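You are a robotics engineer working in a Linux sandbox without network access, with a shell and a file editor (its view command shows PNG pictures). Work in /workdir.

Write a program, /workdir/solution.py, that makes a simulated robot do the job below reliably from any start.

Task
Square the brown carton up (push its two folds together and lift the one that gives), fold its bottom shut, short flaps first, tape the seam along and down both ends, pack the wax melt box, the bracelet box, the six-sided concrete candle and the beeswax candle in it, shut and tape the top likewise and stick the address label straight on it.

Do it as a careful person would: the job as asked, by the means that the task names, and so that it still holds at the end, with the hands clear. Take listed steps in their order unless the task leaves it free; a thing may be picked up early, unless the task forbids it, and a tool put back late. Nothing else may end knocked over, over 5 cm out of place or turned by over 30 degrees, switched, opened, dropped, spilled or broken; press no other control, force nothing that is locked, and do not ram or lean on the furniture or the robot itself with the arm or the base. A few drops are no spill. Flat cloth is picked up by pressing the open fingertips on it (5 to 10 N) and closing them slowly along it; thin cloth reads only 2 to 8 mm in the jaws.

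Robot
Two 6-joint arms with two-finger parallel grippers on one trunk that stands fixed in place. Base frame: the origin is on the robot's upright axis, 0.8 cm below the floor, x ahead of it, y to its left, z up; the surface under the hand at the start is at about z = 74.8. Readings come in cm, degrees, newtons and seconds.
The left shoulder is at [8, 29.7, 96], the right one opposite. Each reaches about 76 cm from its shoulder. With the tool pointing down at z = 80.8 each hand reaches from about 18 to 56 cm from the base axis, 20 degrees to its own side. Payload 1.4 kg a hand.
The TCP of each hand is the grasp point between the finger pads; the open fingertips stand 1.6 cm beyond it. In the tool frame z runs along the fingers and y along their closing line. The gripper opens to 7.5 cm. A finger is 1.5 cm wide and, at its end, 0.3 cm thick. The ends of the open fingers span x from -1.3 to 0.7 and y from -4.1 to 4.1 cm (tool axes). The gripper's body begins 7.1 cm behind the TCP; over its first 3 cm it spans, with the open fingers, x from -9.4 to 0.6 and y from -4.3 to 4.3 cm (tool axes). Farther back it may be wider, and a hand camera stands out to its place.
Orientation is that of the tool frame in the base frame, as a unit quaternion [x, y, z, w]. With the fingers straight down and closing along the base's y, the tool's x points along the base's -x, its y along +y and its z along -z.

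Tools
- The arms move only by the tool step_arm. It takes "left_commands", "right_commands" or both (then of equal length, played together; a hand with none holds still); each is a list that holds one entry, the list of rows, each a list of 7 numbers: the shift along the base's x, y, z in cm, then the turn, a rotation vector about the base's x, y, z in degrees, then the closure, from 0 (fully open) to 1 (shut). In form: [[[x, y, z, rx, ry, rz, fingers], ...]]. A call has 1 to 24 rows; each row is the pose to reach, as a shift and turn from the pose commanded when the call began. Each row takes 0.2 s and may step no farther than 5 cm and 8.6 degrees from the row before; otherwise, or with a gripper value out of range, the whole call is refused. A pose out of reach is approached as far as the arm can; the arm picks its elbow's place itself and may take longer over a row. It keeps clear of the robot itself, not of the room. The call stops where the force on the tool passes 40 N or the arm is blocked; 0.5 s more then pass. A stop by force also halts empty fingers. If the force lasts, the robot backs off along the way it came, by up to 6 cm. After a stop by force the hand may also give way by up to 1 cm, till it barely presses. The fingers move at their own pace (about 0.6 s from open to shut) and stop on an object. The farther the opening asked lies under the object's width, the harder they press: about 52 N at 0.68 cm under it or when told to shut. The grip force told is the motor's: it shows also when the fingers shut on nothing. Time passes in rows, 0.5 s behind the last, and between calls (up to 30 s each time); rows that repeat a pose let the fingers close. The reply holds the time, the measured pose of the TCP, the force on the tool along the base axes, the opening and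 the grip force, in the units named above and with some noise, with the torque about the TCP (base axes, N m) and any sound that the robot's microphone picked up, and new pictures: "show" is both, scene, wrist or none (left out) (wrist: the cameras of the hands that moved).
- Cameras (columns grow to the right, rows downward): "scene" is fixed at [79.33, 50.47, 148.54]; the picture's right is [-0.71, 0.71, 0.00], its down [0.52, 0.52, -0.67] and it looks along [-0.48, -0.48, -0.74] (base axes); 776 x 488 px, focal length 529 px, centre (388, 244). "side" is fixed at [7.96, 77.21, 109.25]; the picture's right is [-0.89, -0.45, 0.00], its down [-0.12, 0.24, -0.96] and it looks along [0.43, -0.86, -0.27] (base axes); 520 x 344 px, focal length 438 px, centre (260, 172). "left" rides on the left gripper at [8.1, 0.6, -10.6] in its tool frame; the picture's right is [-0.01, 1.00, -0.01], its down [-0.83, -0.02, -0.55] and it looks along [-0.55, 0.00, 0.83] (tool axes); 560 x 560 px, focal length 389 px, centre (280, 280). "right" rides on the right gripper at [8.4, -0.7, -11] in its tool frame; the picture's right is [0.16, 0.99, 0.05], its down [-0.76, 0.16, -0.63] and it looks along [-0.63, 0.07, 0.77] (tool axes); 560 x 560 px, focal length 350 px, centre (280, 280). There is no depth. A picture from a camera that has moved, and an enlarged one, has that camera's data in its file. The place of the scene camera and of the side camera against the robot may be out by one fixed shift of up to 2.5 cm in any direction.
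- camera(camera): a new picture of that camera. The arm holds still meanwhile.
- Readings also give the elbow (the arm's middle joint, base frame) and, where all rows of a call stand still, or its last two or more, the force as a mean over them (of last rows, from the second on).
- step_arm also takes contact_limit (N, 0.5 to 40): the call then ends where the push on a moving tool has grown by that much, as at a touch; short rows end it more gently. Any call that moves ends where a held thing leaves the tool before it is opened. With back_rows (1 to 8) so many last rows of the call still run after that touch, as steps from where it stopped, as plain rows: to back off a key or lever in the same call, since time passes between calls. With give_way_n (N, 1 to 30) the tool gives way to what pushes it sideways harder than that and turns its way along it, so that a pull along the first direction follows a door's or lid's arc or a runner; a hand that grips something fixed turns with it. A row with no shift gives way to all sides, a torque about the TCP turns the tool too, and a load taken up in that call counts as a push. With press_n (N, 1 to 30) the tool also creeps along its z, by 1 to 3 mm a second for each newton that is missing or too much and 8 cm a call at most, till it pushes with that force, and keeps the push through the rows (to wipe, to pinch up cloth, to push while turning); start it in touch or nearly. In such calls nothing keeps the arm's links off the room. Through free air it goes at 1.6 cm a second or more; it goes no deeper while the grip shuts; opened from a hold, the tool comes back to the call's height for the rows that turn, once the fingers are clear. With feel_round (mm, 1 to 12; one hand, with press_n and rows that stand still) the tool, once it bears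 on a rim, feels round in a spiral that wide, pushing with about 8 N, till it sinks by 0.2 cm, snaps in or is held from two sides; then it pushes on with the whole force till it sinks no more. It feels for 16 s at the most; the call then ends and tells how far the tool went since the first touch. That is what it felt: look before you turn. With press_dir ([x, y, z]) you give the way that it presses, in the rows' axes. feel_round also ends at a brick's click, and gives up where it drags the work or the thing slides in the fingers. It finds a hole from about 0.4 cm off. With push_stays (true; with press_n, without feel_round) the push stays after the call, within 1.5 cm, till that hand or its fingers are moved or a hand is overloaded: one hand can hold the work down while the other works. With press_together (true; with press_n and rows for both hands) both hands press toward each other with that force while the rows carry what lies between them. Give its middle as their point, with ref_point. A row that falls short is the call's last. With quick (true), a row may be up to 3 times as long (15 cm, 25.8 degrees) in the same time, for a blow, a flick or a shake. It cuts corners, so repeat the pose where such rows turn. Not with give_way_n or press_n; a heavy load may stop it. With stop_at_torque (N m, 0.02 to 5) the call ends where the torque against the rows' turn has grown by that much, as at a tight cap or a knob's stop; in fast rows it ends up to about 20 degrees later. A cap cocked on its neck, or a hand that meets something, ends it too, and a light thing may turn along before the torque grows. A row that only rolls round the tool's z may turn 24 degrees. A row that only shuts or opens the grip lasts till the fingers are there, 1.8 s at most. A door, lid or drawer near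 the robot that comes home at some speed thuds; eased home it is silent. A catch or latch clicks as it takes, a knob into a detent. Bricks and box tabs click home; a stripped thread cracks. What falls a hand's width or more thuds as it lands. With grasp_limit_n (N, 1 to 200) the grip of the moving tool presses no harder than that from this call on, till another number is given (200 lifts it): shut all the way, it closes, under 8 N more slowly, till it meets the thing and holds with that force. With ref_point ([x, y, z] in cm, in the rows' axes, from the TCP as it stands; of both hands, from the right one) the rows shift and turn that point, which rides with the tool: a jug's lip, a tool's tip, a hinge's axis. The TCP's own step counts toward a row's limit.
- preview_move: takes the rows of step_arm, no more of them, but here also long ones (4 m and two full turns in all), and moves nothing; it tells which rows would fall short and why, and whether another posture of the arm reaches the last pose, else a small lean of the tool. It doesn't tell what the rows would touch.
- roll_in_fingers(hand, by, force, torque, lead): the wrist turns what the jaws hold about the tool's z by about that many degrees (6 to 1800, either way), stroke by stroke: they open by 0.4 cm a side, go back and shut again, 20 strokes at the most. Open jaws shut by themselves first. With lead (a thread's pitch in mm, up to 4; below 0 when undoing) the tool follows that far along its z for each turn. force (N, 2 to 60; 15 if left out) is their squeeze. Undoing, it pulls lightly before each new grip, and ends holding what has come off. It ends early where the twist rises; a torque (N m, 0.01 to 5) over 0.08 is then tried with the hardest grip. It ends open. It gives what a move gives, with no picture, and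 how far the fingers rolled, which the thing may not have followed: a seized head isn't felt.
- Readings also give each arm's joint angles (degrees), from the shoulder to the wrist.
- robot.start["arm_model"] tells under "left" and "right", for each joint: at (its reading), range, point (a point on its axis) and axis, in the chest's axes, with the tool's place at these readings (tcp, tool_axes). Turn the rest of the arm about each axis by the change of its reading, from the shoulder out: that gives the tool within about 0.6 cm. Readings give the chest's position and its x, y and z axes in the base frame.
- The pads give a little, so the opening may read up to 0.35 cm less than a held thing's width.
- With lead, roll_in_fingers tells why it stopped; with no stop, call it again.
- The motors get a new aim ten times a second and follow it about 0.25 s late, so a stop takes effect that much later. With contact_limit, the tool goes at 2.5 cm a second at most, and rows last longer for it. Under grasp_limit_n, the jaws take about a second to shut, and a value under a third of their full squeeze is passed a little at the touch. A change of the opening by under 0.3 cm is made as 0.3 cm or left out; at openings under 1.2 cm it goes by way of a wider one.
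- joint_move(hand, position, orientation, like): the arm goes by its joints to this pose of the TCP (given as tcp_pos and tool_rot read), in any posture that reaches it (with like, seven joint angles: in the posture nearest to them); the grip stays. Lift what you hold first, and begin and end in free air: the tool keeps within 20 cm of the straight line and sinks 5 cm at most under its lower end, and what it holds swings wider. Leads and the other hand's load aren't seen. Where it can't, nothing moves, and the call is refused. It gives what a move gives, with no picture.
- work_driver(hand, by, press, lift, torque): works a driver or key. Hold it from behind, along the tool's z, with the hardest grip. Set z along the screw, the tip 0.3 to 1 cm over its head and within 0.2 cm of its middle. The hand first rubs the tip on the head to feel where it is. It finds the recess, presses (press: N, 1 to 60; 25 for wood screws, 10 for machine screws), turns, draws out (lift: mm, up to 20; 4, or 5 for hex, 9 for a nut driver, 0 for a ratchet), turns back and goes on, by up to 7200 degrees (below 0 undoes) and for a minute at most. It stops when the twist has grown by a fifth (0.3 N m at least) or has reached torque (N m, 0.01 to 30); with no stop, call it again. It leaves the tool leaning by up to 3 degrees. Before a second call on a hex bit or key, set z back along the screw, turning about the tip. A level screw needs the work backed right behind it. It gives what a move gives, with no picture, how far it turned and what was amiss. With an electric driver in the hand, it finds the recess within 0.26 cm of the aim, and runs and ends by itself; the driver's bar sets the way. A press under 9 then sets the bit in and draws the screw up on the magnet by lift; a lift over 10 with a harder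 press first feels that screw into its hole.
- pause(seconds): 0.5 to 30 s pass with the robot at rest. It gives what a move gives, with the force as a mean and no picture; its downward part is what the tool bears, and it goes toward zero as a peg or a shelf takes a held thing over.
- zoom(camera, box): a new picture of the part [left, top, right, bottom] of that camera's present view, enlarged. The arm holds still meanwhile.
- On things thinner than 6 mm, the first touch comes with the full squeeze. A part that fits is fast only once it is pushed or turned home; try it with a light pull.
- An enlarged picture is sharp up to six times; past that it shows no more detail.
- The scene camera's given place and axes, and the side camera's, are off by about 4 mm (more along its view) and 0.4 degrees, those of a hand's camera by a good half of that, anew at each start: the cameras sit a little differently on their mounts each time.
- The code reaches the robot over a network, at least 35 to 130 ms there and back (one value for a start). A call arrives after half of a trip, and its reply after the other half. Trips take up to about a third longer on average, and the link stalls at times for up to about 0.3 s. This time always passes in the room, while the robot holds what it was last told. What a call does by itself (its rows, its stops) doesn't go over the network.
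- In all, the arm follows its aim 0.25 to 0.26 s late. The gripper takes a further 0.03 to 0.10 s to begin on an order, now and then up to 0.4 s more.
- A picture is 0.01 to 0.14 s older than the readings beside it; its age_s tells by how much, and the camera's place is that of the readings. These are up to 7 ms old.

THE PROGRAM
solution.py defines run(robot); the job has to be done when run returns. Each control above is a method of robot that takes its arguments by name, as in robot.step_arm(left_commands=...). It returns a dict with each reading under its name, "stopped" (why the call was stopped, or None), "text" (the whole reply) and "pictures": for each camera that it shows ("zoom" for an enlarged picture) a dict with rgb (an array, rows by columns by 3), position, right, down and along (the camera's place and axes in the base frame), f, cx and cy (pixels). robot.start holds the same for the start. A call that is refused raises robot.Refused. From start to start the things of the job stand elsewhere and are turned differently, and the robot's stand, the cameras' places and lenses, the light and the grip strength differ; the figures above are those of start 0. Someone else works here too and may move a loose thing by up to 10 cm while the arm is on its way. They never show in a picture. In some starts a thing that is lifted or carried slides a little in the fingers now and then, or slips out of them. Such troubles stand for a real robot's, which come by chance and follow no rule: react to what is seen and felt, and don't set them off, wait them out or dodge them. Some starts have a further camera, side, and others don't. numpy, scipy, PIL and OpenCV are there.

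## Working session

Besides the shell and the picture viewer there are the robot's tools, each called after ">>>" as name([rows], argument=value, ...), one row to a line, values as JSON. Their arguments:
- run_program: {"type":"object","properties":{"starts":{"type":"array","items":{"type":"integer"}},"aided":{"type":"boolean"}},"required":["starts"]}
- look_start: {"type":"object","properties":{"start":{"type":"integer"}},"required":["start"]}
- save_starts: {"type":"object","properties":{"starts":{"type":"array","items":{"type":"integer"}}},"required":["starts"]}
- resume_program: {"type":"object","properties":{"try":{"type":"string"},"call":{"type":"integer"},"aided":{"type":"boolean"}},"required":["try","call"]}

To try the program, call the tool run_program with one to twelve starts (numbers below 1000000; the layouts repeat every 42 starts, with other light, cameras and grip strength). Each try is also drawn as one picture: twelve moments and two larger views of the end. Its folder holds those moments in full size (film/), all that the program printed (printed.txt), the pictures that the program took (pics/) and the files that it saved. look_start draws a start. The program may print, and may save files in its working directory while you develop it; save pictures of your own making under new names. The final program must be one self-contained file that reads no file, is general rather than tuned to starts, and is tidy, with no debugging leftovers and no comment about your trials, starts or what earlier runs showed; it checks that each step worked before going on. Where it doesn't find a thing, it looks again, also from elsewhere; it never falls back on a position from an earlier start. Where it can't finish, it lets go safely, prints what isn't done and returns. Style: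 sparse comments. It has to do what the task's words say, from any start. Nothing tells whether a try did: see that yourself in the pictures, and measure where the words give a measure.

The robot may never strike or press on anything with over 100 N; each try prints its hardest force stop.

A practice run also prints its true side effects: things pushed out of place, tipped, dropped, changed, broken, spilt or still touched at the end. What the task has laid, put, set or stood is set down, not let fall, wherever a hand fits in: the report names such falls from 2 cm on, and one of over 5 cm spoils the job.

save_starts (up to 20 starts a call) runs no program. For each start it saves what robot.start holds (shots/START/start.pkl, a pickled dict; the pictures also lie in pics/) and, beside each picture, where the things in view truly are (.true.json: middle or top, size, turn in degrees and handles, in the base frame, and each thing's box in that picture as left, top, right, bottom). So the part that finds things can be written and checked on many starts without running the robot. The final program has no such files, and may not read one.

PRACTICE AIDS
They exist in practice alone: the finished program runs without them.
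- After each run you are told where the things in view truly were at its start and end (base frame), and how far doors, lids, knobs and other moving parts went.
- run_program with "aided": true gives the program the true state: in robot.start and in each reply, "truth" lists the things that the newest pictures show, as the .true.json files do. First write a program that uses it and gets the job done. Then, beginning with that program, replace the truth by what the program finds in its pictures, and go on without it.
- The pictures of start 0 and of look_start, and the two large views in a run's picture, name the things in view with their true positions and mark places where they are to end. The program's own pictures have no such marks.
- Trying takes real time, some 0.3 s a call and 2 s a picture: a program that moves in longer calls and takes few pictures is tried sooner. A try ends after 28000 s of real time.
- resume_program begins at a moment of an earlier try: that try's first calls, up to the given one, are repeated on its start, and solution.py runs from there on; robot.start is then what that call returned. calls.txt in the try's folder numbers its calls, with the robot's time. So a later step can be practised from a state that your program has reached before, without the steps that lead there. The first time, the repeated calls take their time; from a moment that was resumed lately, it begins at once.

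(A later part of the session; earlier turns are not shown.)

```bash
cd /workdir && cat src/f_goods.py src/y_run.py
```

```text
# ---------------------------------------------------------------- handling

PAD = vec(-.3, 0, 1)
HOPELESS = 14
Aim = namedtuple('Aim', 'point R grip force by', defaults=(None, ZERO, TIP))


def closure(opening):
    return float(np.clip(1 - opening / 7.5, 0, 1))


def seen_from_base(site, aim):
    """An aim that is given at a site (x, y, z and yaw), or at many sites."""
    S = spin(site[..., 3])
    return aim._replace(point=site[..., :3] + dot(S, aim.point[..., None, :]), R=S @ aim.R, force=S @ aim.force)


def postures(arm, sites, aims):
    aims = [seen_from_base(sites, aim) for aim in aims]
    return np.stack([arm.joints(aim.point, aim.R, aim.by) for aim in aims], -2)


def above(aim, height, back=0.):
    return aim._replace(point=aim.point + height * Z - back * aim.R[..., 2], force=ZERO)


def grasp_on(item, tilt, roll, cant=0., along=0.):
    cant, along = (vec(value)[..., None] * toward(roll) for value in (cant, along))
    return Aim(item.hold + along, turn(cant) @ leaning(tilt, roll, roll), by=PAD)


def one_of(aims, index):
    return aims._replace(point=aims.point[index], R=aims.R[index])


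def rolled(grasp, angle):
    return grasp._replace(point=grasp.point @ turn(-angle * X), R=turn(angle * X) @ grasp.R)


def dots(shape):
    """Points round the solids' ends."""
    return np.vstack([np.linspace(solid, np.roll(solid, 1, 1), 5).reshape(-1, 3) for solid in shape])


class Handler(Bench):
    """Picks things up and sets them down."""

    def orders(self, arm, site, aims):
        orders = [arm.to(*seen_from_base(site, aim)) for aim in aims]
        self.rig.make_way(arm, orders)
        return orders

    def go(self, arm, site, aim, pace=1.):
        self.rig.travel(arm, *self.orders(arm, site, [aim]), pace)

    def play(self, site, paths, speed=1., **options):
        self.rig.move({arm: self.orders(arm, site, aims) for arm, aims in paths.items()}, speed, **options)

    def settle(self, arm, site, aim, tolerance=.2):
        """Makes up for the arm's lag, and returns the site as it then has to be ordered."""
        wanted, site = seen_from_base(site, aim).point, site[:4].copy()
        for _ in range(3):
            lag = wanted - arm.point(aim.by)
            if norm(lag) < tolerance:
                break
            site[:3] += .8 * np.clip(lag, -1, 1)
            self.play(site, {arm: [aim]})
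        return site

    def short_of(self, arm, site, aim):
        return (arm.point(aim.by) - seen_from_base(site, aim).point)[2]

    def take(self, arm, thing, widths, force, weight=0.):
        opened = arm.order.grip
        self.rig.grip(arm, 1, force)
        if not widths[0] < arm.width < widths[1]:
            self.rig.grip(arm, opened)
            raise Failed(f'the {thing.name} is not in the fingers')
        arm.carry(thing.shape, weight)
        thing.held = arm

    def release(self, thing, site, opening):
        arm, thing.held, thing.upset = thing.held, None, False
        thing.x[:4] = site[:4]
        arm.let_go()
        self.rig.grip(arm, closure(opening))

    def arm_for(self, item):
        return self.left if item.side > 0 else self.right

    def still_there(self, item, view):
        before = item.x
        return self.recognise(item, [view]) and norm((item.x - before)[:2]) < 1

    def pick(self, item, plan):
        """Lifts the item by the grasp that the plan returns first; the plan returns nothing if it has moved things."""
        arm, planned = self.arm_for(item), None
        for _ in range(8):
            views = self.find(arm, item)
            hidden = planned is not None and norm(item.x[:2] - planned[:2]) < .7
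            chosen, planned = plan(), item.x
            if chosen is None:
                planned = None
                continue
            grasp = chosen[0]
            self.go(arm, item.x, above(grasp, 5.5)._replace(grip=closure(max(item.span + 2, 5))))
            views.append(self.rig.view(arm))
            if not (hidden or self.still_there(item, views[-1])):
                continue
            self.recognise(item, views)
            site = item.x
            self.play(site, {arm: [above(grasp, 3.5), grasp]}, contact_limit=22)
            log('down', self.short_of(arm, site, grasp))
            deep_enough = self.short_of(arm, site, grasp) < .8 + .2 * min(self.rig.attempt, 2)
            if deep_enough and (hidden or self.still_there(item, self.rig.view(arm))):
                item.x, item.grasp = site, grasp
                self.take(arm, item, item.span + vec(-.7, .6), item.squeeze, item.weight)
            self.play(site, {arm: [above(grasp, 6)]}, 1.5)
            if item.held:
                return chosen
        raise Failed(f'the {item.name} could not be picked up')

    def in_hand(self, item, grasp, drops=(0,)):
        """The grasp as the hand's camera shows it, since things slide in the fingers."""
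        arm = item.held
        close = [self.rig.view(arm)]
        sources = [(close + [self.rig.scene(arm.point(), 20)], .33), (close, .45)] if item is self.gun else [(close, .4)]
        R = arm.pose()[1] @ grasp.R.T
        origin = arm.point(PAD) - R @ grasp.point
        sliding = frame(Z, grasp.R[:, 1])

        def model(x):
            return placed(item.held_parts, *(R @ part for part in slid(x)))

        def slid(x):
            S = turn(sliding @ x[3:])
            return origin @ R + sliding @ x[:3] + grasp.point - S @ grasp.point, S

        guesses = [vec(0, 0, -drop, 0, pitch, 0) for drop in drops for pitch in item.pivots]
        for views, enough in sources:
            found = best_fit(model, guesses, item.play, views, window=.6, slack=item.slack)
            log('inhand', item.name, round(found.evidence, 2), found.x.round(1), miss(item, np.r_[R @ slid(found.x)[0], 0, 0, 0, item.x[6]]))
            if found.evidence > enough:
                shift, S = slid(found.x)
                return grasp._replace(point=(grasp.point + origin @ R - shift) @ S, R=S.T @ grasp.R)
        return grasp

    def put(self, item, site, grasp):
        arm = item.held
        self.go(arm, site, above(grasp, 5), .7)
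        grasp = self.in_hand(item, grasp, item.drops)
        self.play(site, {arm: [above(grasp, .1)]})
        self.release(item, site, max(item.span + 2, 5))
        self.play(site, {arm: [above(grasp, 5.5)]}, 2)

    def room_for(self, item, sites, zone):
        """The gap between the item, at each of the sites, and those points of the zone that are low enough."""
        low = zone[zone[:, 2] < self.level + item.height + 1, :2]
        centres = seen_from_base(sites[..., None, :], Aim(item.discs, np.eye(3))).point[..., :2]
        return (KDTree(low).query(centres)[0] - item.discs[:, 2]).min(-1)

    def awkward(self, item, sites):
        """How hard it is to take the item from the sites in the grasp that the work with it needs."""
        roll = np.arange(0, 360, max(item.period, 60))
        flaws = lack(margin(postures(self.arm_for(item), sites, [grasp_on(item, item.tilt, r) for r in roll])), 15)
        return np.minimum(flaws.min(-1), 12) + np.minimum(flaws, 3).mean(-1) / 5

    def card_behind(self, item):
        """The instruction card's room, cut back as far as the item shows it to be free."""
        ahead = toward(self.table[3])
        return placed(self.fixed[1:], max(0, ((corners(item.shape) - self.table[:3]) @ ahead).max() - 41) * ahead, np.eye(3))

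    def neighbours(self, item):
        return self.screens(item, self.carton) if self.carton.model is lying_carton else self.screens(item)

    def grasp_flaws(self, item, sites, grasps, others):
        """How far each grasp lacks reach or room, with the item at each of the sites."""
        arm = self.arm_for(item)
        q = postures(arm, sites[..., None, :], [grasps, above(grasps, 6)])
        return lack(margin(q).min(-1), 10) + lack(self.rig.gap(arm, q, 7, others).min(-1), 1)

    def plan_shift(self, item, sites, price, lying=0):
        """A grasp, the grasp as it sets the item down (upright if it can), and its pose at the best of the sites."""
        arm, others, box = self.arm_for(item), self.neighbours(item), item.period == 180
        centres = seen_from_base(sites[:, None], Aim(item.discs, np.eye(3))).point
        price = (price + 2 * lack(self.room_for(item, sites, dots(others) * (X + Y)), 5)
                 + 4 * lack((self.inset(centres) - item.discs[:, 2]).min(1), 2))
        handy = np.argsort(price + self.rig.random.uniform(0, .8, len(price)))[:400]
        roll, tilt, cant, along = grid(range(0, 360, item.period), range(max(-20, item.tilt - 33), 56, 5),
                                       (-10, 0, 10) if box else [0], (0, -item.length / 4) if box else [0])
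        if item.x[5]:
            roll, tilt, cant, along = grid((-90, 90), range(-135, 136, 5), [0], [0])
            others += self.fixed[:1]
        up = rolled(grasp_on(item, tilt, roll, cant, along), item.x[5])
        cost = ((tilt - item.tilt + lying * sin(roll)) / 50) ** 2 + abs(cant) / 10 - along / 3
        easy = np.argsort(cost + self.grasp_flaws(item, item.x, up, others))[:12]
        k, g = (values.astype(int) for values in grid(handy, easy))
        down = rolled(grasp_on(item, tilt[g], roll[g], 0, along[g]), lying)
        q = np.concatenate([postures(arm, item.x, [up, above(up, 6)])[g], postures(arm, sites[k], [down, above(down, 5.5)])], 1)
        cost = cost[g] + price[k] + norm(q[:, 0] - q[:, 2], axis=1) / 300
        best, flaw = self.rig.choose({arm: q}, cost, 1, opening=7, shape=others + self.card_behind(item))
        log('shift', item.name, sites[k[best]], 'flaw %.1f price %.1f' % (flaw, price[k[best]]), margin(q[best]).round(), tilt[g[best]], cant[g[best]], along[g[best]])
        if flaw > 2.5 and item.x[5] > lying:
            radial = abs(sin(sites[:, 3] - heading(sites[:, :3] - shoulder(1))))
            return self.plan_shift(item, sites + vec(0, 0, item.width / 2, 0), price + 3 * radial, 90)
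        if flaw > 2.5 and item is not self.gun and not lying and (self.clear_lane(item) or self.coax(item, up)):
            return None
        if flaw > HOPELESS:
            raise Failed(f'the {item.name} is out of reach')
        return one_of(up, g[best]), one_of(down, best), np.r_[sites[k[best]], 0, lying, item.x[6]]

    def shift(self, item, sites, price):
        _, item.grasp, item.x = self.pick(item, lambda: self.plan_shift(item, sites, price))
        self.put(item, item.x, item.grasp)

    def set_aside(self, item, zone):
        """Moves the item to a handy place outside the zone."""
        sites = np.stack(grid(range(22, 68, 2), item.side * np.arange(10, 70, 2), [self.level + item.foot], range(0, 360, 15)), -1)
        self.shift(item, sites, 2 * lack(self.room_for(item, sites, zone), 3) + self.awkward(item, sites) / 2)

    def work_zone(self):
        points = np.stack(grid(range(28, 65), range(-20, 19), [self.level]), -1)
        return points[norm(points - self.on_table(46, -1), 3, axis=1) < 18]

    def restage(self, item, *zones):
        item.restaged = True
        self.set_aside(item, np.vstack([self.work_zone(), dots(self.carton.shape) * (X + Y), *zones]))

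    def clear_lane(self, good):
        """Moves one of the goods that lie beside this one or between it and the arm, if there is any."""
        inward = unit(shoulder(1) - good.x[:3])
        lane = np.vstack([(dots(good.shape) + step * inward) * (X + Y) for step in (0, 4, 8)])
        for other in self.goods:
            if other is not good and other.packed is None and not other.restaged and self.room_for(other, other.x, lane) < 1.5:
                self.restage(other, lane)
                return True
        return False

    def coax(self, good, grasps):
        """Draws a good with a fingertip to where one of the grasps does better, if there is such a way."""
        arm, others, box = self.left, self.neighbours(good), good.period == 180
        way, offset = grid(range(90, 450, np.clip(good.period, 30, 90)), (-.3, 0, .3) if box else [0])
        size = vec(good.length if box else good.width, good.width, 0)
        touch = (toward(way) / 2 + offset[:, None] * toward(way + 90)) * size + 1.3 * Z
        after = good.x[:4] + np.c_[-3.5 * toward(way + good.x[3]), 10 * dot(touch, toward(way + 90))]
        flaws = np.sqrt(self.grasp_flaws(good, np.vstack([good.x[:4], after]), grasps, others).min(1))
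        gain = flaws[0] - flaws[1:] - lack(self.room_for(good, after, dots(others)) + 1, 1.5) - lack(self.inset(after[:, :3]), 3)
        k, out, tilt, direction, roll = grid(range(len(way)), (1.2, 3.2), (0, 15, 30, 40, 50, 58),
                                             range(-60, 61, 20), range(-112, 113, 28))
        k, direction = k.astype(int), direction + heading(good.x[:3] - shoulder(1)) - good.x[3]
        R, outward = leaning(tilt, direction, direction + roll), toward(way[k])
        aims = [Aim(touch[k] + outward * vec(far)[..., None] + up * Z, R, 1)
                for far, up in ((out, good.height + .7), (out, 0), (-2.5, 0), (-1.5, good.height + 2))]
        cost = (tilt / 60) ** 2 + (roll / 120) ** 2 - out / 2 - 2 * gain[k]
        best, flaw = self.rig.choose({arm: postures(arm, good.x, aims)}, cost, 1, opening=0,
                                     shape=others + self.fixed[:1] + self.card_behind(good))
        log('coax', flaw, way[k[best]], offset[k[best]], out[best], tilt[best], direction[best] + good.x[3], roll[best], 'gain', gain[k[best]].round(1), flaws[0].round(1))
        if flaw > 5 or gain[k[best]] < 0:
            return False
        aims = [one_of(aim, best) for aim in aims]
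        self.go(arm, good.x, aims[0])
        self.play(good.x, {arm: aims[1:]}, .7)
        return True


# ---------------------------------------------------------------- the job

ATTEMPTS = 6


class Job(Packer):
    STEPS = (('survey', 'finding the things'),
             ('make_room', 'making room for the carton'),
             ('square', 'squaring the carton'),
             ('stand', 'standing it bottom up'),
             ('fold_short_flaps', 'folding the short bottom flaps'),
             ('fold_long_flaps', 'folding the long bottom flaps'),
             ('take_gun', 'taking the tape gun'),
             ('tape', 'taping the bottom'),
             ('turn_over', 'turning the carton over'),
             ('open_top', 'opening its top'),
             ('pack', 'packing the goods'),
             ('fold_top_short_flaps', 'folding the short top flaps'),
             ('fold_long_flaps', 'folding the long top flaps'),
             ('take_gun', 'taking the tape gun again'),
             ('tape', 'taping the top'),
             ('label', 'sticking the label on'),
             ('smooth_label', 'smoothing the label down'),
             ('put_gun_back', 'putting the tape gun back'))

    def withdraw(self, arm):
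        p, R = arm.pose()
        back, up, ahead, aside = grid((0, 3, 6), (3, 6, 9, 12), (-3, 0, 3), (-3, 0, 3, 6, 9))
        shifts = np.c_[ahead, aside * arm.side, up] - np.outer(back, R[:, 2])
        q = arm.joints(p + shifts[:, None] * vec(.5, 1)[:, None], R, ZERO)
        cost = norm(shifts - 7 * Z + 3 * R[:, 2], axis=1) / 5 + 4 * lack(self.rig.other(arm).distance(*arm.balls(q)).min(1), 10)
        best, _ = self.rig.choose({arm: q}, cost)
        self.rig.move({arm: [arm.to(p + fraction * shifts[best], R, by=ZERO) for fraction in (0, .5, 1)]}, 1.5)

    def note_slip(self, thing):
        arm, carton = thing.held, self.carton
        carried = arm.point(arm.load.mean(0)) - corners(thing.shape).mean(0)
        self.release(thing, thing.x[:4] + np.r_[carried[:2], 0, 0], 4)
        thing.upset = True
        if thing in self.goods and carton.model is standing_carton and carton.holds(thing.middle):
            thing.packed = carton.slot_of(thing.x)

    def back_off(self, *arms):
        """Frees the hands after a mishap."""
        for thing in self.things:
            if thing.held and (thing is self.carton or thing.held.width < thing.span - 1):
                self.note_slip(thing)
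        for arm in sorted(arms, key=lambda arm: -arm.point()[2]):
            if self.rig.gap(arm, arm.q) < 2.5:
                with suppress(Failed):
                    self.withdraw(arm)
        for thing in self.things:
            if thing.held:
                self.put(thing, thing.x, thing.grasp)

    def recover(self, step):
        if step == 'take_gun':
            return self.back_off(self.right)
        self.back_off(*self.rig.arms)
        if step in ('survey', 'make_room', 'put_gun_back'):
            return
        if self.carton.model is lying_carton:
            self.watch_tube()
        elif self.carton.model is tumbling_carton:
            self.watch_tumbling()
        elif step == 'tape':
            self.prepare_to_tape_again()
        else:
            self.watch(*self.rig.arms)

    def do(self, step):
        self.rig.body_margin = 0
        for attempt in range(ATTEMPTS):
            self.rig.attempt = min(attempt, 3)
            try:
                if attempt:
                    self.recover(step)
                return getattr(self, step)()
            except self.rig.troubles as trouble:
                log('!!TROUBLE', trouble)
                if attempt == ATTEMPTS - 1:
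                    raise

    def give_up(self):
        for action in (partial(self.back_off, *self.rig.arms), *(partial(self.rig.stand_by, arm) for arm in self.rig.arms)):
            try:
                action()
            except self.rig.troubles as trouble:
                print('The hands may not be clear:', trouble)


def run(robot):
    job = Job(robot)
    for done, (step, _) in enumerate(job.STEPS):
        try:
            job.do(step)
        except job.rig.troubles as trouble:
            job.give_up()
            print(f'Stopped because {trouble}. Not done:', ', '.join(words for _, words in job.STEPS[done:]))
            return
    print('The carton is packed, taped and labelled.')
```

```bash
cd /workdir && cat src/h_tape.py
```

```text
# ---------------------------------------------------------------- taping and turning over

END = LONG / 2 + BOARD + ROLLER_RADIUS
# Roller along the seam and above the top, the gun's pitch, push outward and downward, the gun's yaw.
TAPE_START = ((END + 2.5, 3, 37), (END + 2.5, -1.2, 45, 0, 0, -8), (END + 1.8, -4.8, 55, 0, 0, -14))
TAPE_FAR_END = ((END + .5, -5, 58, -7, 0, -15), (END + .4, -3.2, 57, -7, 0, -13), (END + .3, -1.5, 55, -7, 0, -9))
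TAPE_FAR_EDGE = ((END, .1, 52, -7, -1, -6), (END - .4, 1.1, 49, -6, 0, -3), (END - 1.8, 1.4, 46, -4.5, 3))
TAPE_TOP = tuple((x, ROLLER_RADIUS - .3, pitch, -pull, 6) for x, pitch, pull in (
    (8.6, 45, 3.5), (8.6, 45, 1), (5.5, 44, 4.5), (2, 43, 4.5), (-2, 40, 4.5), (-5.5, 35, 4.5), (-9, 31, 4.5), (-9, 31, 1)))
TAPE_EASE = ((8.6, 2.6, 45, -1),) * 2
TAPE_NEAR_EDGE = ((-10.3, .9, 30, -3, 4), (-END, .6, 30, -2, 1), (-END - .1, -.4, 30))
TAPE_NEAR_END = ((-END + .3, -.8, 30, 6, 1), (-END + .3, -2.6, 29, 7.5, 2), (-END + .3, -4.5, 28, 7.5, 3))
TAPE_CUT = ((-END + .6, -4.5, 40, 7.5, 2), (-END + .8, -4.5, 50, 7, 2), (-END + .4, -4.5, 58, 6, 3))
TAPE_OFF = ((-15.5, -5, 52),)
PIVOT = vec(-3.5, 0, 1.6 - TALL / 2)


def roller_in_hand(grasp):
    return PAD + (ROLLER - grasp.point) @ grasp.R


def roll_tape(grasp, top, stages):
    """Aims for the gun's roller on the lengthwise carton."""
    def aim(x, z, pitch, outward=0, down=0, yaw=0):
        G = spin(yaw) @ turn(pitch * Y) @ turn(90 * X)
        return Aim(vec(x, 0, top + z), G @ grasp.R, None, vec(outward, 0, -down), roller_in_hand(grasp))

    return [aim(*stage) for stage in stages]


class Taper(Folder):
    def taping_site(self, rim):
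        sites = self.sites(np.arange(42, 54), np.arange(-7, 4), range(18, 40, 3))
        counter = span_short_flaps(rim, 0, 1.5, 0) if rim < TALL + 2 else back_wall(rim, 2.5)
        stages = TAPE_START + TAPE_NEAR_EDGE + TAPE_NEAR_END + TAPE_OFF
        aims = {self.left: [push_left_flap(rim, -2, .5), counter, push_left_flap(rim, 5.6, 0, 0, 25)],
                self.right: [pinch_right_flap(rim), push_right_flap(rim, .4, 4.8), hold_right_flap(rim, -4, 1),
                             *roll_tape(grasp_on(self.gun, self.gun.tilt, 0), rim, stages)]}
        cost = norm((sites - vec(47, -2, self.level, 28)) / vec(10, 10, 1, 20), axis=1)
        return self.choose_site(sites, cost, .85 * FOOTPRINT, aims, [self.gun])

    def take_gun(self):
        """Takes it anew if it has slid in the fingers on being lifted."""
        gun, site, right, grasp = self.gun, self.carton.x, self.right, grasp_on(self.gun, self.gun.tilt, 0)
        self.stretches, gun.restaged = [], False
        for last_try in (False, False, True):
            self.pick(gun, lambda: [grasp] if gun.restaged or self.awkward(gun, gun.x) < 3 else self.restage(gun))
            held = self.in_hand(gun, grasp, gun.drops)
            if last_try or norm(held.point - grasp.point) < 1 and right.width > right.gripped - .025:
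                break
            self.put(gun, gun.x[:4], held)
        self.go(right, site, roll_tape(grasp, rim_height(site) + BOARD, TAPE_START)[0], .7)
        gun.grasp = self.in_hand(gun, grasp)

    def seam_from_hand(self):
        """The carton's site, moved sideways to where the taping hand's own camera shows the seam."""
        site, across = self.carton.x, toward(self.carton.x[3] + 90)
        found = fit(standing_carton, site, [1.5, 1.5] + [0] * 8, [self.rig.view(self.right)], 1.2)
        log('seam', round(found.evidence, 2), (found.x - site)[:3] @ spin(site[3]))
        aside = (found.evidence > .45) * ((found.x - site)[:3] @ across) + (0, 0, -.7, .7)[self.rig.attempt]
        return site[:4] + aside * np.r_[across, 0]

    def run_tape(self):
        """Up the far end, along the seam and down the near end, while the left hand holds the carton."""
        rig, gun, grasp, left, right = self.rig, self.gun, self.gun.grasp, self.left, self.right
        site, seam, rim = self.carton.x, self.seam_from_hand(), rim_height(self.carton.x)
        hold, track, S = partial(push_left_flap, rim + .1), seam.copy(), spin(site[3])

        def roller():
            return (right.point(roller_in_hand(grasp)) - seam[:3]) @ S

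        def depth():
            return rim + BOARD - roller()[2]

        def roll(stages, face=ZERO, speed=.6, veer=ZERO):
            """Keeps to the seam, and takes the face that the roller presses on to be where it is felt."""
            rig.heard = ''
            for aim in roll_tape(grasp, rim + BOARD, stages):
                track[:3] += S @ veer
                self.play(track, {right: [aim]}, speed, swing=3)
                off = roller() - aim.point
                shift = (track - seam)[:3] @ S * (1 - face) + .8 * off * face - .6 * off * Y
                track[:3] = seam[:3] + S @ np.clip(shift, (-4, -1.3, -1.2), 1.2)
                log('roller', *roller_state(self, grasp), shift.round(1))
            return rig.heard

        def note(heard, in_place=True):
            self.stretches.append(in_place and 'rip' in heard and 'snap' not in heard)
            log('stretch', self.stretches, heard)

        roll(TAPE_START, speed=1)
        self.play(self.seat, {left: [hold(-2.4, -.5, 14 if rim < TALL + 2 else 18, ahead=2, roll=28)]})
        low_enough = depth() > 2.5
        note(roll(TAPE_FAR_END, X), low_enough)
        roll(TAPE_FAR_EDGE, veer=-.5 * Y)
        roll(TAPE_TOP[:1], Z)
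        roll(TAPE_EASE[:1])
        grasp = self.in_hand(gun, grasp)  # the push on the far end may have twisted it in the fingers
        roll(TAPE_EASE)
        roll(TAPE_TOP[1:2], Z)
        self.play(self.seat, {left: [hold(-2.4, .6, 2, roll=28), hold(-1, 1.5, roll=28)]}, 1.5)
        self.play(site, {left: [hold(5.6, 1.5, 0, 60, -1), hold(5.6, 0, 12, 60, -1)]}, 1.5)
        note(roll(TAPE_TOP[2:3], Z, veer=-.7 * Y) + roll(TAPE_TOP[3:5], Z) + roll(TAPE_TOP[5:], Z, veer=.35 * Y))
        self.play(site, {left: [hold(5.6, 1.5, 0, 60, -1), hold(5.6, 1.5, 0, 25, 0), hold(5.6, -.3, 15, 25, 0)]})
        on_top = depth()
        roll(TAPE_NEAR_EDGE[:2])
        for _ in range(4):
            if depth() < on_top + .8:
                roll(TAPE_NEAR_EDGE[1:2], veer=-X)
        roll(TAPE_NEAR_EDGE[2:])
        heard = roll(TAPE_NEAR_END, X)
        note(heard.partition('snap')[0], depth() > 4)
        roll(TAPE_CUT)
        roll(TAPE_OFF, speed=1.5)
        self.play(site, {left: [hold(5.6, 2, 0, 25, 0), hold(13, 6, 0, 25, 0)]}, 2)
        self.put(gun, gun.x[:4], grasp)

    def tape_has_run(self):
        return sum(self.stretches) == 3

    def seam_is_covered(self):
        carton, self.taped = self.carton, True
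        carton.x[LEFT_FLAP:FAR_FLAP + 1] = 90
        top = rim_height(carton.x) + BOARD
        strip = partial(upright, [cuboid(-LONG / 2 - BOARD, LONG / 2 + BOARD, -2.4, 2.4, top, top + .01)])
        with suppress(Failed):
            views = self.watch(*self.rig.arms)
            found = fit(strip, carton.x[:4], (1, 1, 0, 3), views)
            log('strip', found.evidence, (found.x[:3] - carton.x[:3]) @ spin(carton.x[3]), found.x[3] - carton.x[3])
            if found.evidence > .35 and norm(found.x[:3] - carton.x[:3]) < 1.8:
                return True
        self.taped = False
        return False

    def tape(self):
        if not self.tape_has_run():
            self.run_tape()
        if not self.tape_has_run():
            raise Failed('the tape did not run off in one piece')
        if not self.seam_is_covered():
            raise Failed('the tape does not cover the seam')

    def prepare_to_tape_again(self):
        if not (self.stretches and self.seam_is_covered()):
            self.watch(*self.rig.arms)
            self.fold_long_flaps()
        elif self.tape_has_run():
            return
        else:
            self.seat = self.carton.x
            self.go(self.left, self.seat, push_left_flap(rim_height(self.seat), -2.4, 2, roll=28))
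        self.take_gun()

    def put_gun_back(self):
        """As near to where it lay at first as the carton allows."""
        def distance(sites):
            return norm(wrap(sites - self.gun_home) / vec(3, 3, 1, 20), axis=-1)

        self.rig.stand_by(self.left)
        if distance(self.gun.x[:4]) > 1:
            sites = self.gun_home + np.stack(grid(range(-12, 13), range(-20, 5), [0], range(-30, 31, 10)), -1)
            room = self.room_for(self.gun, sites, dots(self.neighbours(self.gun)) * (X + Y))
            self.shift(self.gun, sites, np.sqrt(distance(sites)) + 3 * lack(room, 1.5))
        self.rig.stand_by(self.right)

    def side_grip(self, arm, stages):
        """The closed fingers against a long wall. Only their very ends have grip, so they lean but little."""
        azimuth, dip, roll = grid(range(-44, 45, 4), range(0, 25, 4), range(0, 360, 20))
        z = toward(azimuth - 90 * arm.side) * cos(dip)[:, None] - np.outer(sin(dip), Z)
        R = frame(z, np.cross(z, Z)) @ spin(roll)

        def aims(R):
            return [seen_from_base(site, Aim(vec(x, arm.side * (SHORT / 2 + BOARD + out), height),
                                             R @ spin(twist - arm.side * pitch), 1, -arm.side * push * Y))
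                    for site, x, height, twist, pitch, out, push in stages]

        lean = norm(arm.side * R[:, 1, :2] + (.05, 0), axis=1)
        best, flaw = self.rig.choose({arm: postures(arm, np.zeros(4), aims(R))}, 15 * np.maximum(lean, .12) ** 2, 2,
                                     opening=0, shape=self.obstacles(self.carton), alone=True)
        log('side', flaw, azimuth[best], dip[best], arm.side * R[best, 1], margin(postures(arm, np.zeros(4), aims(R[best]))).min().round())
        return aims(R[best])

    def carry_by_walls(self, place, legs):
        """Between both hands' fingertips, through legs of stages: site, place along it, height, twist and pitch."""
        carton, arms, squeeze = self.carton, self.rig.arms, (8, 11, 6, 13)[self.rig.attempt]
        first, last = (carton.x[:4].copy(), place[0], place[2], 0, legs[0][0][-1]), legs[-1][-1]
        legs = [[(*first, 1.5, 0), (*first, 0, 0), (*first, 0, squeeze)],
                *([(*stage, 0, squeeze) for stage in leg] for leg in legs), [(*last, 0, 0), (*last, 3.5, 0)]]
        paths, slacks = {arm: self.side_grip(arm, sum(legs, [(*first, 3.5, 0)])) for arm in arms}, []
        for arm in arms:
            self.go(arm, np.zeros(4), paths[arm].pop(0))

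        def snug(aim):
            return aim._replace(point=aim.point + aim.force / squeeze * sum(slacks[:1]) / 2)

        for leg in legs:
            if slacks and slacks[-1] > slacks[0] + .8:
                raise Failed('the carton has slipped from the fingertips')
            self.play(np.zeros(4), {arm: [snug(path.pop(0)) for _ in leg] for arm, path in paths.items()}, .7, rest=3)
            slacks.append(SHORT + 2 * BOARD - norm(self.left.point() - self.right.point()))
            log('slack', slacks[-1].round(2))
        carton.x[:4] = last[0]

    def swing_over(self):
        """Lifts the carton near its open end; twisting the hands against each other lets it swing round."""
        carton, goal = self.carton, vec(43, 0, self.level, 4)
        if carton.x[4] < 0:
            raise Failed('the carton has rolled the wrong way')
        goal[0] += max(0, 1.5 - self.inset(upright([FOOTPRINT], goal)[0]).min())
        if norm((carton.x[:4] - goal) / vec(5, 4, 9, 7)) > 1:
            middle = tumbled(ZERO, carton.x[4])
            self.carry_by_walls(middle, [[(site, 0, middle[2], 0, 0) for site in np.linspace(carton.x[:4], goal, 4)[1:]]])
        self.carry_by_walls(tumbled(PIVOT, carton.x[4]), [
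            [(goal, PIVOT[0], 20, twist, -12) for twist in (0, *(10, -10) * 4, 0)],
            [(goal, *place, 0, 20) for place in ((-8.5, 19.5), (-8.5, 18), (-4, 16.8), (1, 15.3))],
            [(goal, *place, 0, 20) for place in ((4, 13), (4.5, 8.9))]])
        carton.x[4] = 180

    def watch_tumbling(self):
        self.watch_angle(0, self.carton.x[4:], (-90, 0, 90, 180))

    def turn_over(self):
        carton = self.carton
        if carton.model is standing_carton:
            carton.model, carton.x, self.taped = tumbling_carton, np.r_[carton.x[:4], 0], False
        if carton.x[4] != 180:
            self.swing_over()
            self.watch_tumbling()
        if carton.x[4] != 180:
            raise Failed('the carton does not swing over')
        carton.model, carton.x = standing_carton, np.r_[carton.x[:4], 90, 0, 0, 0, 0, 90]
```

```bash
cd /workdir && cat src/d_rig.py
```

```text
# ---------------------------------------------------------------- the robot

# How far the truth may lie from the readings: joint zeros, TCP shift, base tilt, camera shift, camera turn.
ARM_ERROR = vec(.6, .6, .8, 3.2, 2.2, 3., .3, .3, .3, .4, .4, .4, .25, .25, .4, .25, .25, .25)
SCENE_ERROR = vec(1.4, 1.4, 1.4, .4, .4, .4)
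VIEW_SPREAD = vec(.15, .15, .15, .3, .3, .3)
LEANS = np.stack(grid(*[range(-18, 19, 3)] * 3), -1)
Order = namedtuple('Order', 'p R grip')


def lack(value, wanted):
    """A cost that is 0 where the value is ample and 3 where it is nil."""
    return 3 * np.maximum(0, 1 - value / wanted) ** 2


def told_place(picture):
    return vec(picture['position']), np.column_stack([picture[key] for key in ('right', 'down', 'along')])


def row_named(text):
    return int(re.search(r'row (\d+)', text)[1])


class Arm:
    """Translates between true poses on one side and readings and orders on the other."""

    def __init__(self, hand, start):
        self.hand, self.side = hand, 1 if hand == 'left' else -1
        self.error = 0 * ARM_ERROR
        self.read(start)
        p, R = self.told
        self.order, self.adrift, self.idle = Order(p, R, 0), False, False
        eye, axes = told_place(start['pictures'][hand])
        self.mount = (eye - p) @ R, R.T @ axes
        self.let_go()

    def read(self, reply):
        hand = self.hand
        self.told = vec(reply[hand + '_tcp_pos']), Rotation.from_quat(reply[hand + '_tool_rot']).as_matrix()
        self.q = inverse(self.side, *self.told)
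        self.width, self.force = reply[hand + '_grip_width'], vec(reply[hand + '_contact_force'])

    def carry(self, shape, weight=0.):
        p, R = self.pose()
        self.load, self.weight, self.gripped = (corners(shape) - p) @ R, weight, self.width

    def let_go(self):
        self.load, self.weight, self.gripped = np.zeros((0, 3)), 0., 0.

    def assume(self, error):
        """The TCP's shift is that in the middle of the work space, which fixes the shift of the base."""
        middle = vec(43, 27 * self.side, 92)
        self.error = error.copy()
        self.error[6:9] += middle + error[6:9] - self.point(ZERO, inverse(self.side, middle, frame(-Z, Y)))

    def true(self, points):
        return (points - shoulder(self.side)) @ turn(-self.error[9:12]) + shoulder(self.side) + self.error[6:9]

    def pose(self, q=None):
        p, R, _ = skeleton(self.side, (self.q if q is None else q) + self.error[:6])
        return self.true(p), turn(self.error[9:12]) @ R

    def point(self, by=TIP, q=None):
        p, R = self.pose(q)
        return p + R @ by

    def camera(self, q=None):
        p, R = self.pose(q)
        offset, axes = twisted(self.mount, self.error[12:])
        return p + R @ offset, R @ axes

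    def joints(self, point, R, by=TIP):
        """The joint readings at which the tool's point `by` truly is at the given point."""
        tilt, base = turn(self.error[9:12]), shoulder(self.side)
        return inverse(self.side, (point - R @ by - base - self.error[6:9]) @ tilt + base, tilt.T @ R) - self.error[:6]

    def at(self, q, grip=None):
        return Order(*skeleton(self.side, np.clip(q, JOINT_LOW - 3.5, JOINT_HIGH + 3.5))[:2], grip)

    def to(self, point, R, grip=None, force=ZERO, by=TIP):
        """The order under which the soft joints bear the load and push with the force at that pose."""
        q = self.joints(point, R, by)
        if margin(q) < -2:
            options = self.joints(point, turn(LEANS) @ R, by)
            q = options[np.argmin(norm(LEANS, axis=1) - 5 * np.minimum(margin(options), -2))]
        nudged = q + np.degrees(1e-4) * np.eye(6)
        torque = (self.point(by, nudged) - self.point(by, q)) @ force
        if self.weight:
            middle = self.load.mean(0)
            torque += (self.point(middle, nudged) - self.point(middle, q))[:, 2] * self.weight
        return self.at(q + 1e4 * torque / JOINT_STIFFNESS, grip)

    def shifted(self, shift, grip=None):
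        return Order(self.order.p + shift, self.order.R, grip)

    def balls(self, q=None, opening=None):
        """Spheres that cover the sagging load, the hand and the arm; the last six are the upper arm."""
        p, R, (motor, knuckle, elbow, root) = skeleton(self.side, (self.q if q is None else q) + self.error[:6])
        local = np.vstack([np.insert(self.load, 3, self.weight / 2, 1), hand_balls(self.width if opening is None else opening)])
        links = [motor, *np.linspace(knuckle, elbow, 7), *np.linspace(elbow, root, 7)[1:]]
        centres = np.concatenate([p[..., None, :] + local[:, :3] @ np.swapaxes(R, -1, -2), np.stack(links, -2)], -2)
        return self.true(centres), np.r_[local[:, 3], [4.4] * len(links)]

    def distance(self, centres, radii):
        """From one set of spheres, or from each of many."""
        own, sizes = self.balls()
        gaps = np.full(centres.shape[:-1], 99.)
        near = ((centres > own.min(0) - 16) & (centres < own.max(0) + 16)).all(-1)
        gaps[near] = (cdist(centres[near], own) - sizes).min(1)
        return (gaps - radii).min(-1)


class Rig:
    """Moves both arms clear of the obstacles and takes pictures."""

    BODY = [cuboid(-20, 16.3, -42, 42, 60, 89.3), column(-3, 0, 6, 89, 170, 6)]
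    WALLS = [cuboid(-60, 90, 78, 99, 60, 170), cuboid(-60, 90, -99, -78, 60, 170)]

    def __init__(self, robot, obstacles):
        self.robot, self.obstacles = robot, obstacles
        self.left, self.right = self.arms = [Arm(hand, robot.start) for hand in ('left', 'right')]
        self.scene_picture, self.scene_error = robot.start['pictures']['scene'], 0 * SCENE_ERROR
        self.random, self.attempt, self.heard = np.random.default_rng(0), 0, ''
        self.body_margin = 0

    @property
    def troubles(self):
        return Failed, ValueError, self.robot.Refused

    def other(self, arm):
        return self.right if arm is self.left else self.left

    def call(self, tool, **arguments):
        reply = getattr(self.robot, tool)(**arguments)
        for arm in self.arms:
            if arm.hand + '_tcp_pos' in reply:
                arm.read(reply)
        self.heard += str(reply.get('heard', ''))
        return reply

    def wait(self, seconds):
        self.call('pause', seconds=seconds)

    def move(self, paths, speed=3., swing=7., rest=1, **options):
        """Plays the arms' lists of orders together, at so many cm and degrees a row."""
        rows = {arm: [arm.order] for arm in paths}
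        for arm in paths:
            arm.idle = False
        for goals in zip(*paths.values()):
            legs = [(own, own[-1], goal, turn_of(goal.R @ own[-1].R.T)) for own, goal in zip(rows.values(), goals)]
            count = 1 + int(max(max(norm(b.p - a.p) / speed, norm(w) / swing) for _, a, b, w in legs))
            for own, a, b, w in legs:
                own += [Order(a.p + f * (b.p - a.p), turn(f * w) @ a.R, a.grip if b.grip is None else b.grip)
                        for f in np.arange(1, count + 1) / count]
        rows = {arm: own[1:] + own[-1:] * rest for arm, own in rows.items()}
        shortfall = 0
        while any(rows.values()):
            waiting = {arm: arm.told for arm in self.arms if arm not in rows}
            reply = self.call('step_arm', **options, **{
                arm.hand + '_commands': [[np.r_[p - arm.order.p, turn_of(R @ arm.order.R.T), grip].tolist()
                                          for p, R, grip in own[:24]]] for arm, own in rows.items()})
            stop, short, done = reply['stopped'], ''.join(reply[key] for key in reply if 'out of reach' in key), 24
            if stop and 'measured' in stop:
                for arm, told in waiting.items():
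                    arm.order, arm.adrift = Order(*told, arm.order.grip), True
            if stop and 'left the tool' in stop and not any(len(arm.load) for arm in rows):
                for arm, own in rows.items():
                    arm.order, arm.adrift = Order(*arm.told, own[:24][-1].grip), True
                return self.move({arm: own[row_named(stop) - 1:] for arm, own in rows.items()}, speed, swing, 0, **options)
            if short and not stop:
                done, shortfall = row_named(short), shortfall + 1
                stop = short if shortfall > 3 else None
            for arm, own in rows.items():
                arm.order = Order(*arm.told, own[:24][-1].grip) if stop else own[:done][-1]
                arm.adrift |= bool(stop or short) or 'press_n' in options
            if stop:
                self.body_margin += .8 * ('body' in short)
                raise Failed(stop)
            if any(arm.width < arm.gripped - 1.5 for arm in self.arms):
                raise Failed('a held thing has left the fingers')
            rows = {arm: own[done:] for arm, own in rows.items()}

    def grip(self, arm, closure, force=200):
        self.move({arm: [arm.shifted(ZERO, closure)]}, rest=0, grasp_limit_n=force)

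    def gap(self, arm, q, opening=None, shape=None, alone=False):
        """Clearance of one or many postures from the obstacles and the other arm."""
        centres, radii = arm.balls(q, opening)
        shape = self.WALLS + (self.obstacles() if shape is None else shape)
        gap = np.minimum(clearance(centres[..., :-6, :], radii[:-6], shape),
                         clearance(centres[..., :-6, :], radii[:-6] + self.body_margin, self.BODY))
        camera, upper_arm = centres[..., -15:-14, :], centres[..., -7:, :]
        gap = np.minimum(gap, norm(camera - upper_arm, axis=-1).min(-1) - 7)
        return gap if alone else np.minimum(gap, self.other(arm).distance(centres, radii) - 2)

    def make_way(self, arm, orders):
        """Takes the other hand away if it has only been looking and the orders lead near it."""
        other = self.other(arm)
        if other.idle and min(other.distance(*arm.balls(inverse(arm.side, *order[:2]))) for order in orders) < 7:
            self.stand_by(other)

    def choose(self, series, cost, room=2.5, **options):
        """Index and flaw of the best of many series of postures: cheap, clear of things, off the joints' ends."""
        series = {arm: q.reshape(len(cost), -1, 6) for arm, q in series.items()}
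        flaw = sum(lack(margin(q).min(1), 10) for q in series.values())
        cost = cost + self.random.uniform(0, self.attempt / 2, len(cost))
        best, total = None, np.inf
        for batch in np.array_split(np.argsort(cost + flaw), 1 + len(cost) // 60):
            if (cost + flaw)[batch[0]] >= total:
                break
            for arm, q in series.items():
                flaw[batch] += lack(self.gap(arm, q[batch], **options).min(1), room)
            k = batch[np.argmin((cost + flaw)[batch])]
            if (cost + flaw)[k] < total:
                best, total = k, (cost + flaw)[k]
        return best, flaw[best]

    def route(self, arm, start, goal, opening, count=8):
        """Postures from start to goal, by a roadmap whose links are checked as they are needed."""
        ends, weights = vec(start, goal), vec(1, 1, 1, .6, .6, .4)
        tight = self.gap(arm, ends, opening)

        def shortfall(q):
            need = np.minimum((tight + .1 * cdist(q * weights, ends * weights)).min(1), 3) - .5
            return np.maximum(0, need - self.gap(arm, q, opening))

        p, R = arm.pose(ends)
        nodes = [arm.joints(p + up * Z - back * R[..., 2], R, ZERO) for up in (0, 5, 12) for back in (0, 5, 12)][1:]
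        nodes += [middle + self.random.normal(0, size, (count, 6)) / weights
                  for middle in (start, goal, ends.mean(0)) for size in (8, 18, 35)]
        nodes = np.vstack(nodes)
        nodes = np.vstack([ends, nodes[(margin(nodes) > 3) & (shortfall(nodes) == 0)]])
        lengths = cdist(nodes * weights, nodes * weights)
        costs, lacks = lengths + 10, {}
        while True:
            before = shortest_path(costs, indices=1, return_predecessors=True)[1]
            way = [0]
            while way[-1] != 1:
                way.append(before[way[-1]])
            links = [tuple(sorted(link)) for link in zip(way, way[1:])]
            if all(link in lacks for link in links):
                break
            for i, j in set(links) - set(lacks):
                lacks[i, j] = shortfall(np.linspace(nodes[i], nodes[j], 3 + int(lengths[i, j] / 3))).max()
                costs[i, j] = costs[j, i] = costs[i, j] + 200 * lacks[i, j]
        worst = max(lacks[link] for link in links)
        log(*['tight route', worst, tight, count] * int(worst > .7))
        if worst > .7 and count < 40:
            return self.route(arm, start, goal, opening, count + 16)
        if worst > 2.2:
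            raise Failed(f'no free way for the {arm.hand} arm')
        return nodes[way]

    def travel(self, arm, order, pace=1.):
        """Takes the arm through free air to the order."""
        if arm.adrift:
            with suppress(self.robot.Refused):
                self.call('joint_move', hand=arm.hand, position=arm.order.p.tolist(),
                          orientation=Rotation.from_matrix(arm.order.R).as_quat().tolist())
                arm.adrift = False
        opening = arm.width if order.grip is None else max(arm.width, 7.5 * (1 - order.grip))
        way = self.route(arm, inverse(arm.side, *arm.order[:2]), inverse(arm.side, *order[:2]), opening)
        orders = []
        for a, b in zip(way, way[1:]):
            p, R, _ = skeleton(arm.side, np.linspace(a, b, 11))
            rate = max(norm(np.diff(p, axis=0), axis=1).max() / 4.4, norm(turn_of(R[1:] @ R[:-1].mT), axis=1).max() / 8)
            orders += [arm.at(q, order.grip) for q in np.linspace(a, b, 2 + int(10 * rate / pace))]
        self.move({arm: orders[1:]}, 4.8, 8.4)

    def stand_by(self, arm):
        """Puts the hand up at its own side, out of the other one's way and of the scene camera's sight."""
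        swing, eye = arm.side * np.arange(30, 91, 10), told_place(self.scene_picture)[0]
        q = arm.joints(shoulder(arm.side) + 25 * toward(swing) + 5 * Z, leaning(25, swing, swing))
        centres, radii = arm.balls(q, 7.5)
        sights = unit(np.stack(grid(range(32, 62, 6), range(-18, 22, 6), (76, 88)), -1) - eye)
        hiding = (norm(np.cross(sights[:, None, None], centres - eye), axis=-1) < radii + 1).any(-1).mean(0)
        order = arm.at(q[np.argmin(hiding + abs(swing) / 500)])
        if norm(order.p - arm.order.p) > 2:
            self.travel(arm, order)

    def masks(self, riding=None):
        result = []
        for arm in self.arms:
            centres, radii = (values[len(arm.load):] for values in arm.balls())
            result.append((centres, radii * 1.3 + .1 if arm is riding else radii + .6))
        return result

    def view(self, arm):
        picture = self.call('camera', camera=arm.hand)['pictures'][arm.hand]
        view, q = View(picture, arm.camera(), VIEW_SPREAD, self.masks(arm)), arm.q
        view.locate = lambda: arm.camera(q)
        return view

    def scene(self, target, radius):
        """The scene camera's view of a ball round the target."""
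        whole = self.scene_picture

        def locate():
            return twisted(told_place(whole), self.scene_error)

        d = (target - locate()[0]) @ locate()[1]
        size = vec(whole['rgb'].shape[1::-1])
        half = size / 2 * np.clip(2 * radius * whole['f'] / d[2] / size[1], .2, 1)
        middle = np.clip(size / 2 + whole['f'] * d[:2] / d[2], half, size - half)
        box = np.r_[middle - half, middle + half].round().astype(int).tolist()
        view = View(self.call('zoom', camera='scene', box=box)['pictures']['zoom'], locate(),
                    vec(.3, .3, .3, .05, .05, .05), self.masks())
        view.locate = locate
        return view

    def look(self, arm, target, distance=32., slope=55., bearing=None, unlike=()):
        """A hand camera's view of the target, from about that far, that steeply and along that bearing."""
        count = 4000
        far, steep = distance * self.random.uniform(.75, 1.5, count), slope + self.random.uniform(-25, 25, count)
        ahead = heading(target - shoulder(arm.side)) + self.random.normal(0, 70, count)
        sight = toward(ahead) * cos(steep)[:, None] - np.outer(sin(steep), Z)
        eyes = target - far[:, None] * sight
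        R = frame(sight, self.random.normal(size=(count, 3))) @ turn(-13 * X) @ arm.mount[1].T
        q = arm.joints(eyes, R, arm.mount[0])
        cost = norm(q - arm.q, axis=1) / 70 + (4 * np.log(far / distance)) ** 2 + ((steep - slope) / 20) ** 2
        if bearing is not None:
            cost += (wrap(ahead - bearing) / 35) ** 2
        for earlier in unlike:
            cost += 6 * np.exp(-norm(q - earlier, axis=1) / 70)
        centres, radii = self.other(arm).balls()
        along = np.clip(sight @ (target - centres).T, 8, far[:, None])
        beside = norm(target - centres - along[..., None] * sight[:, None], axis=2) - radii
        cost += np.maximum(0, 7 - beside.min(1)) / 2
        best, flaw = self.choose({arm: q}, cost, room=4)
        if flaw > 2:
            raise Failed(f'the {arm.hand} camera finds no viewpoint')
        self.travel(arm, arm.at(q[best]))
        arm.idle = True
        return self.view(arm)
```

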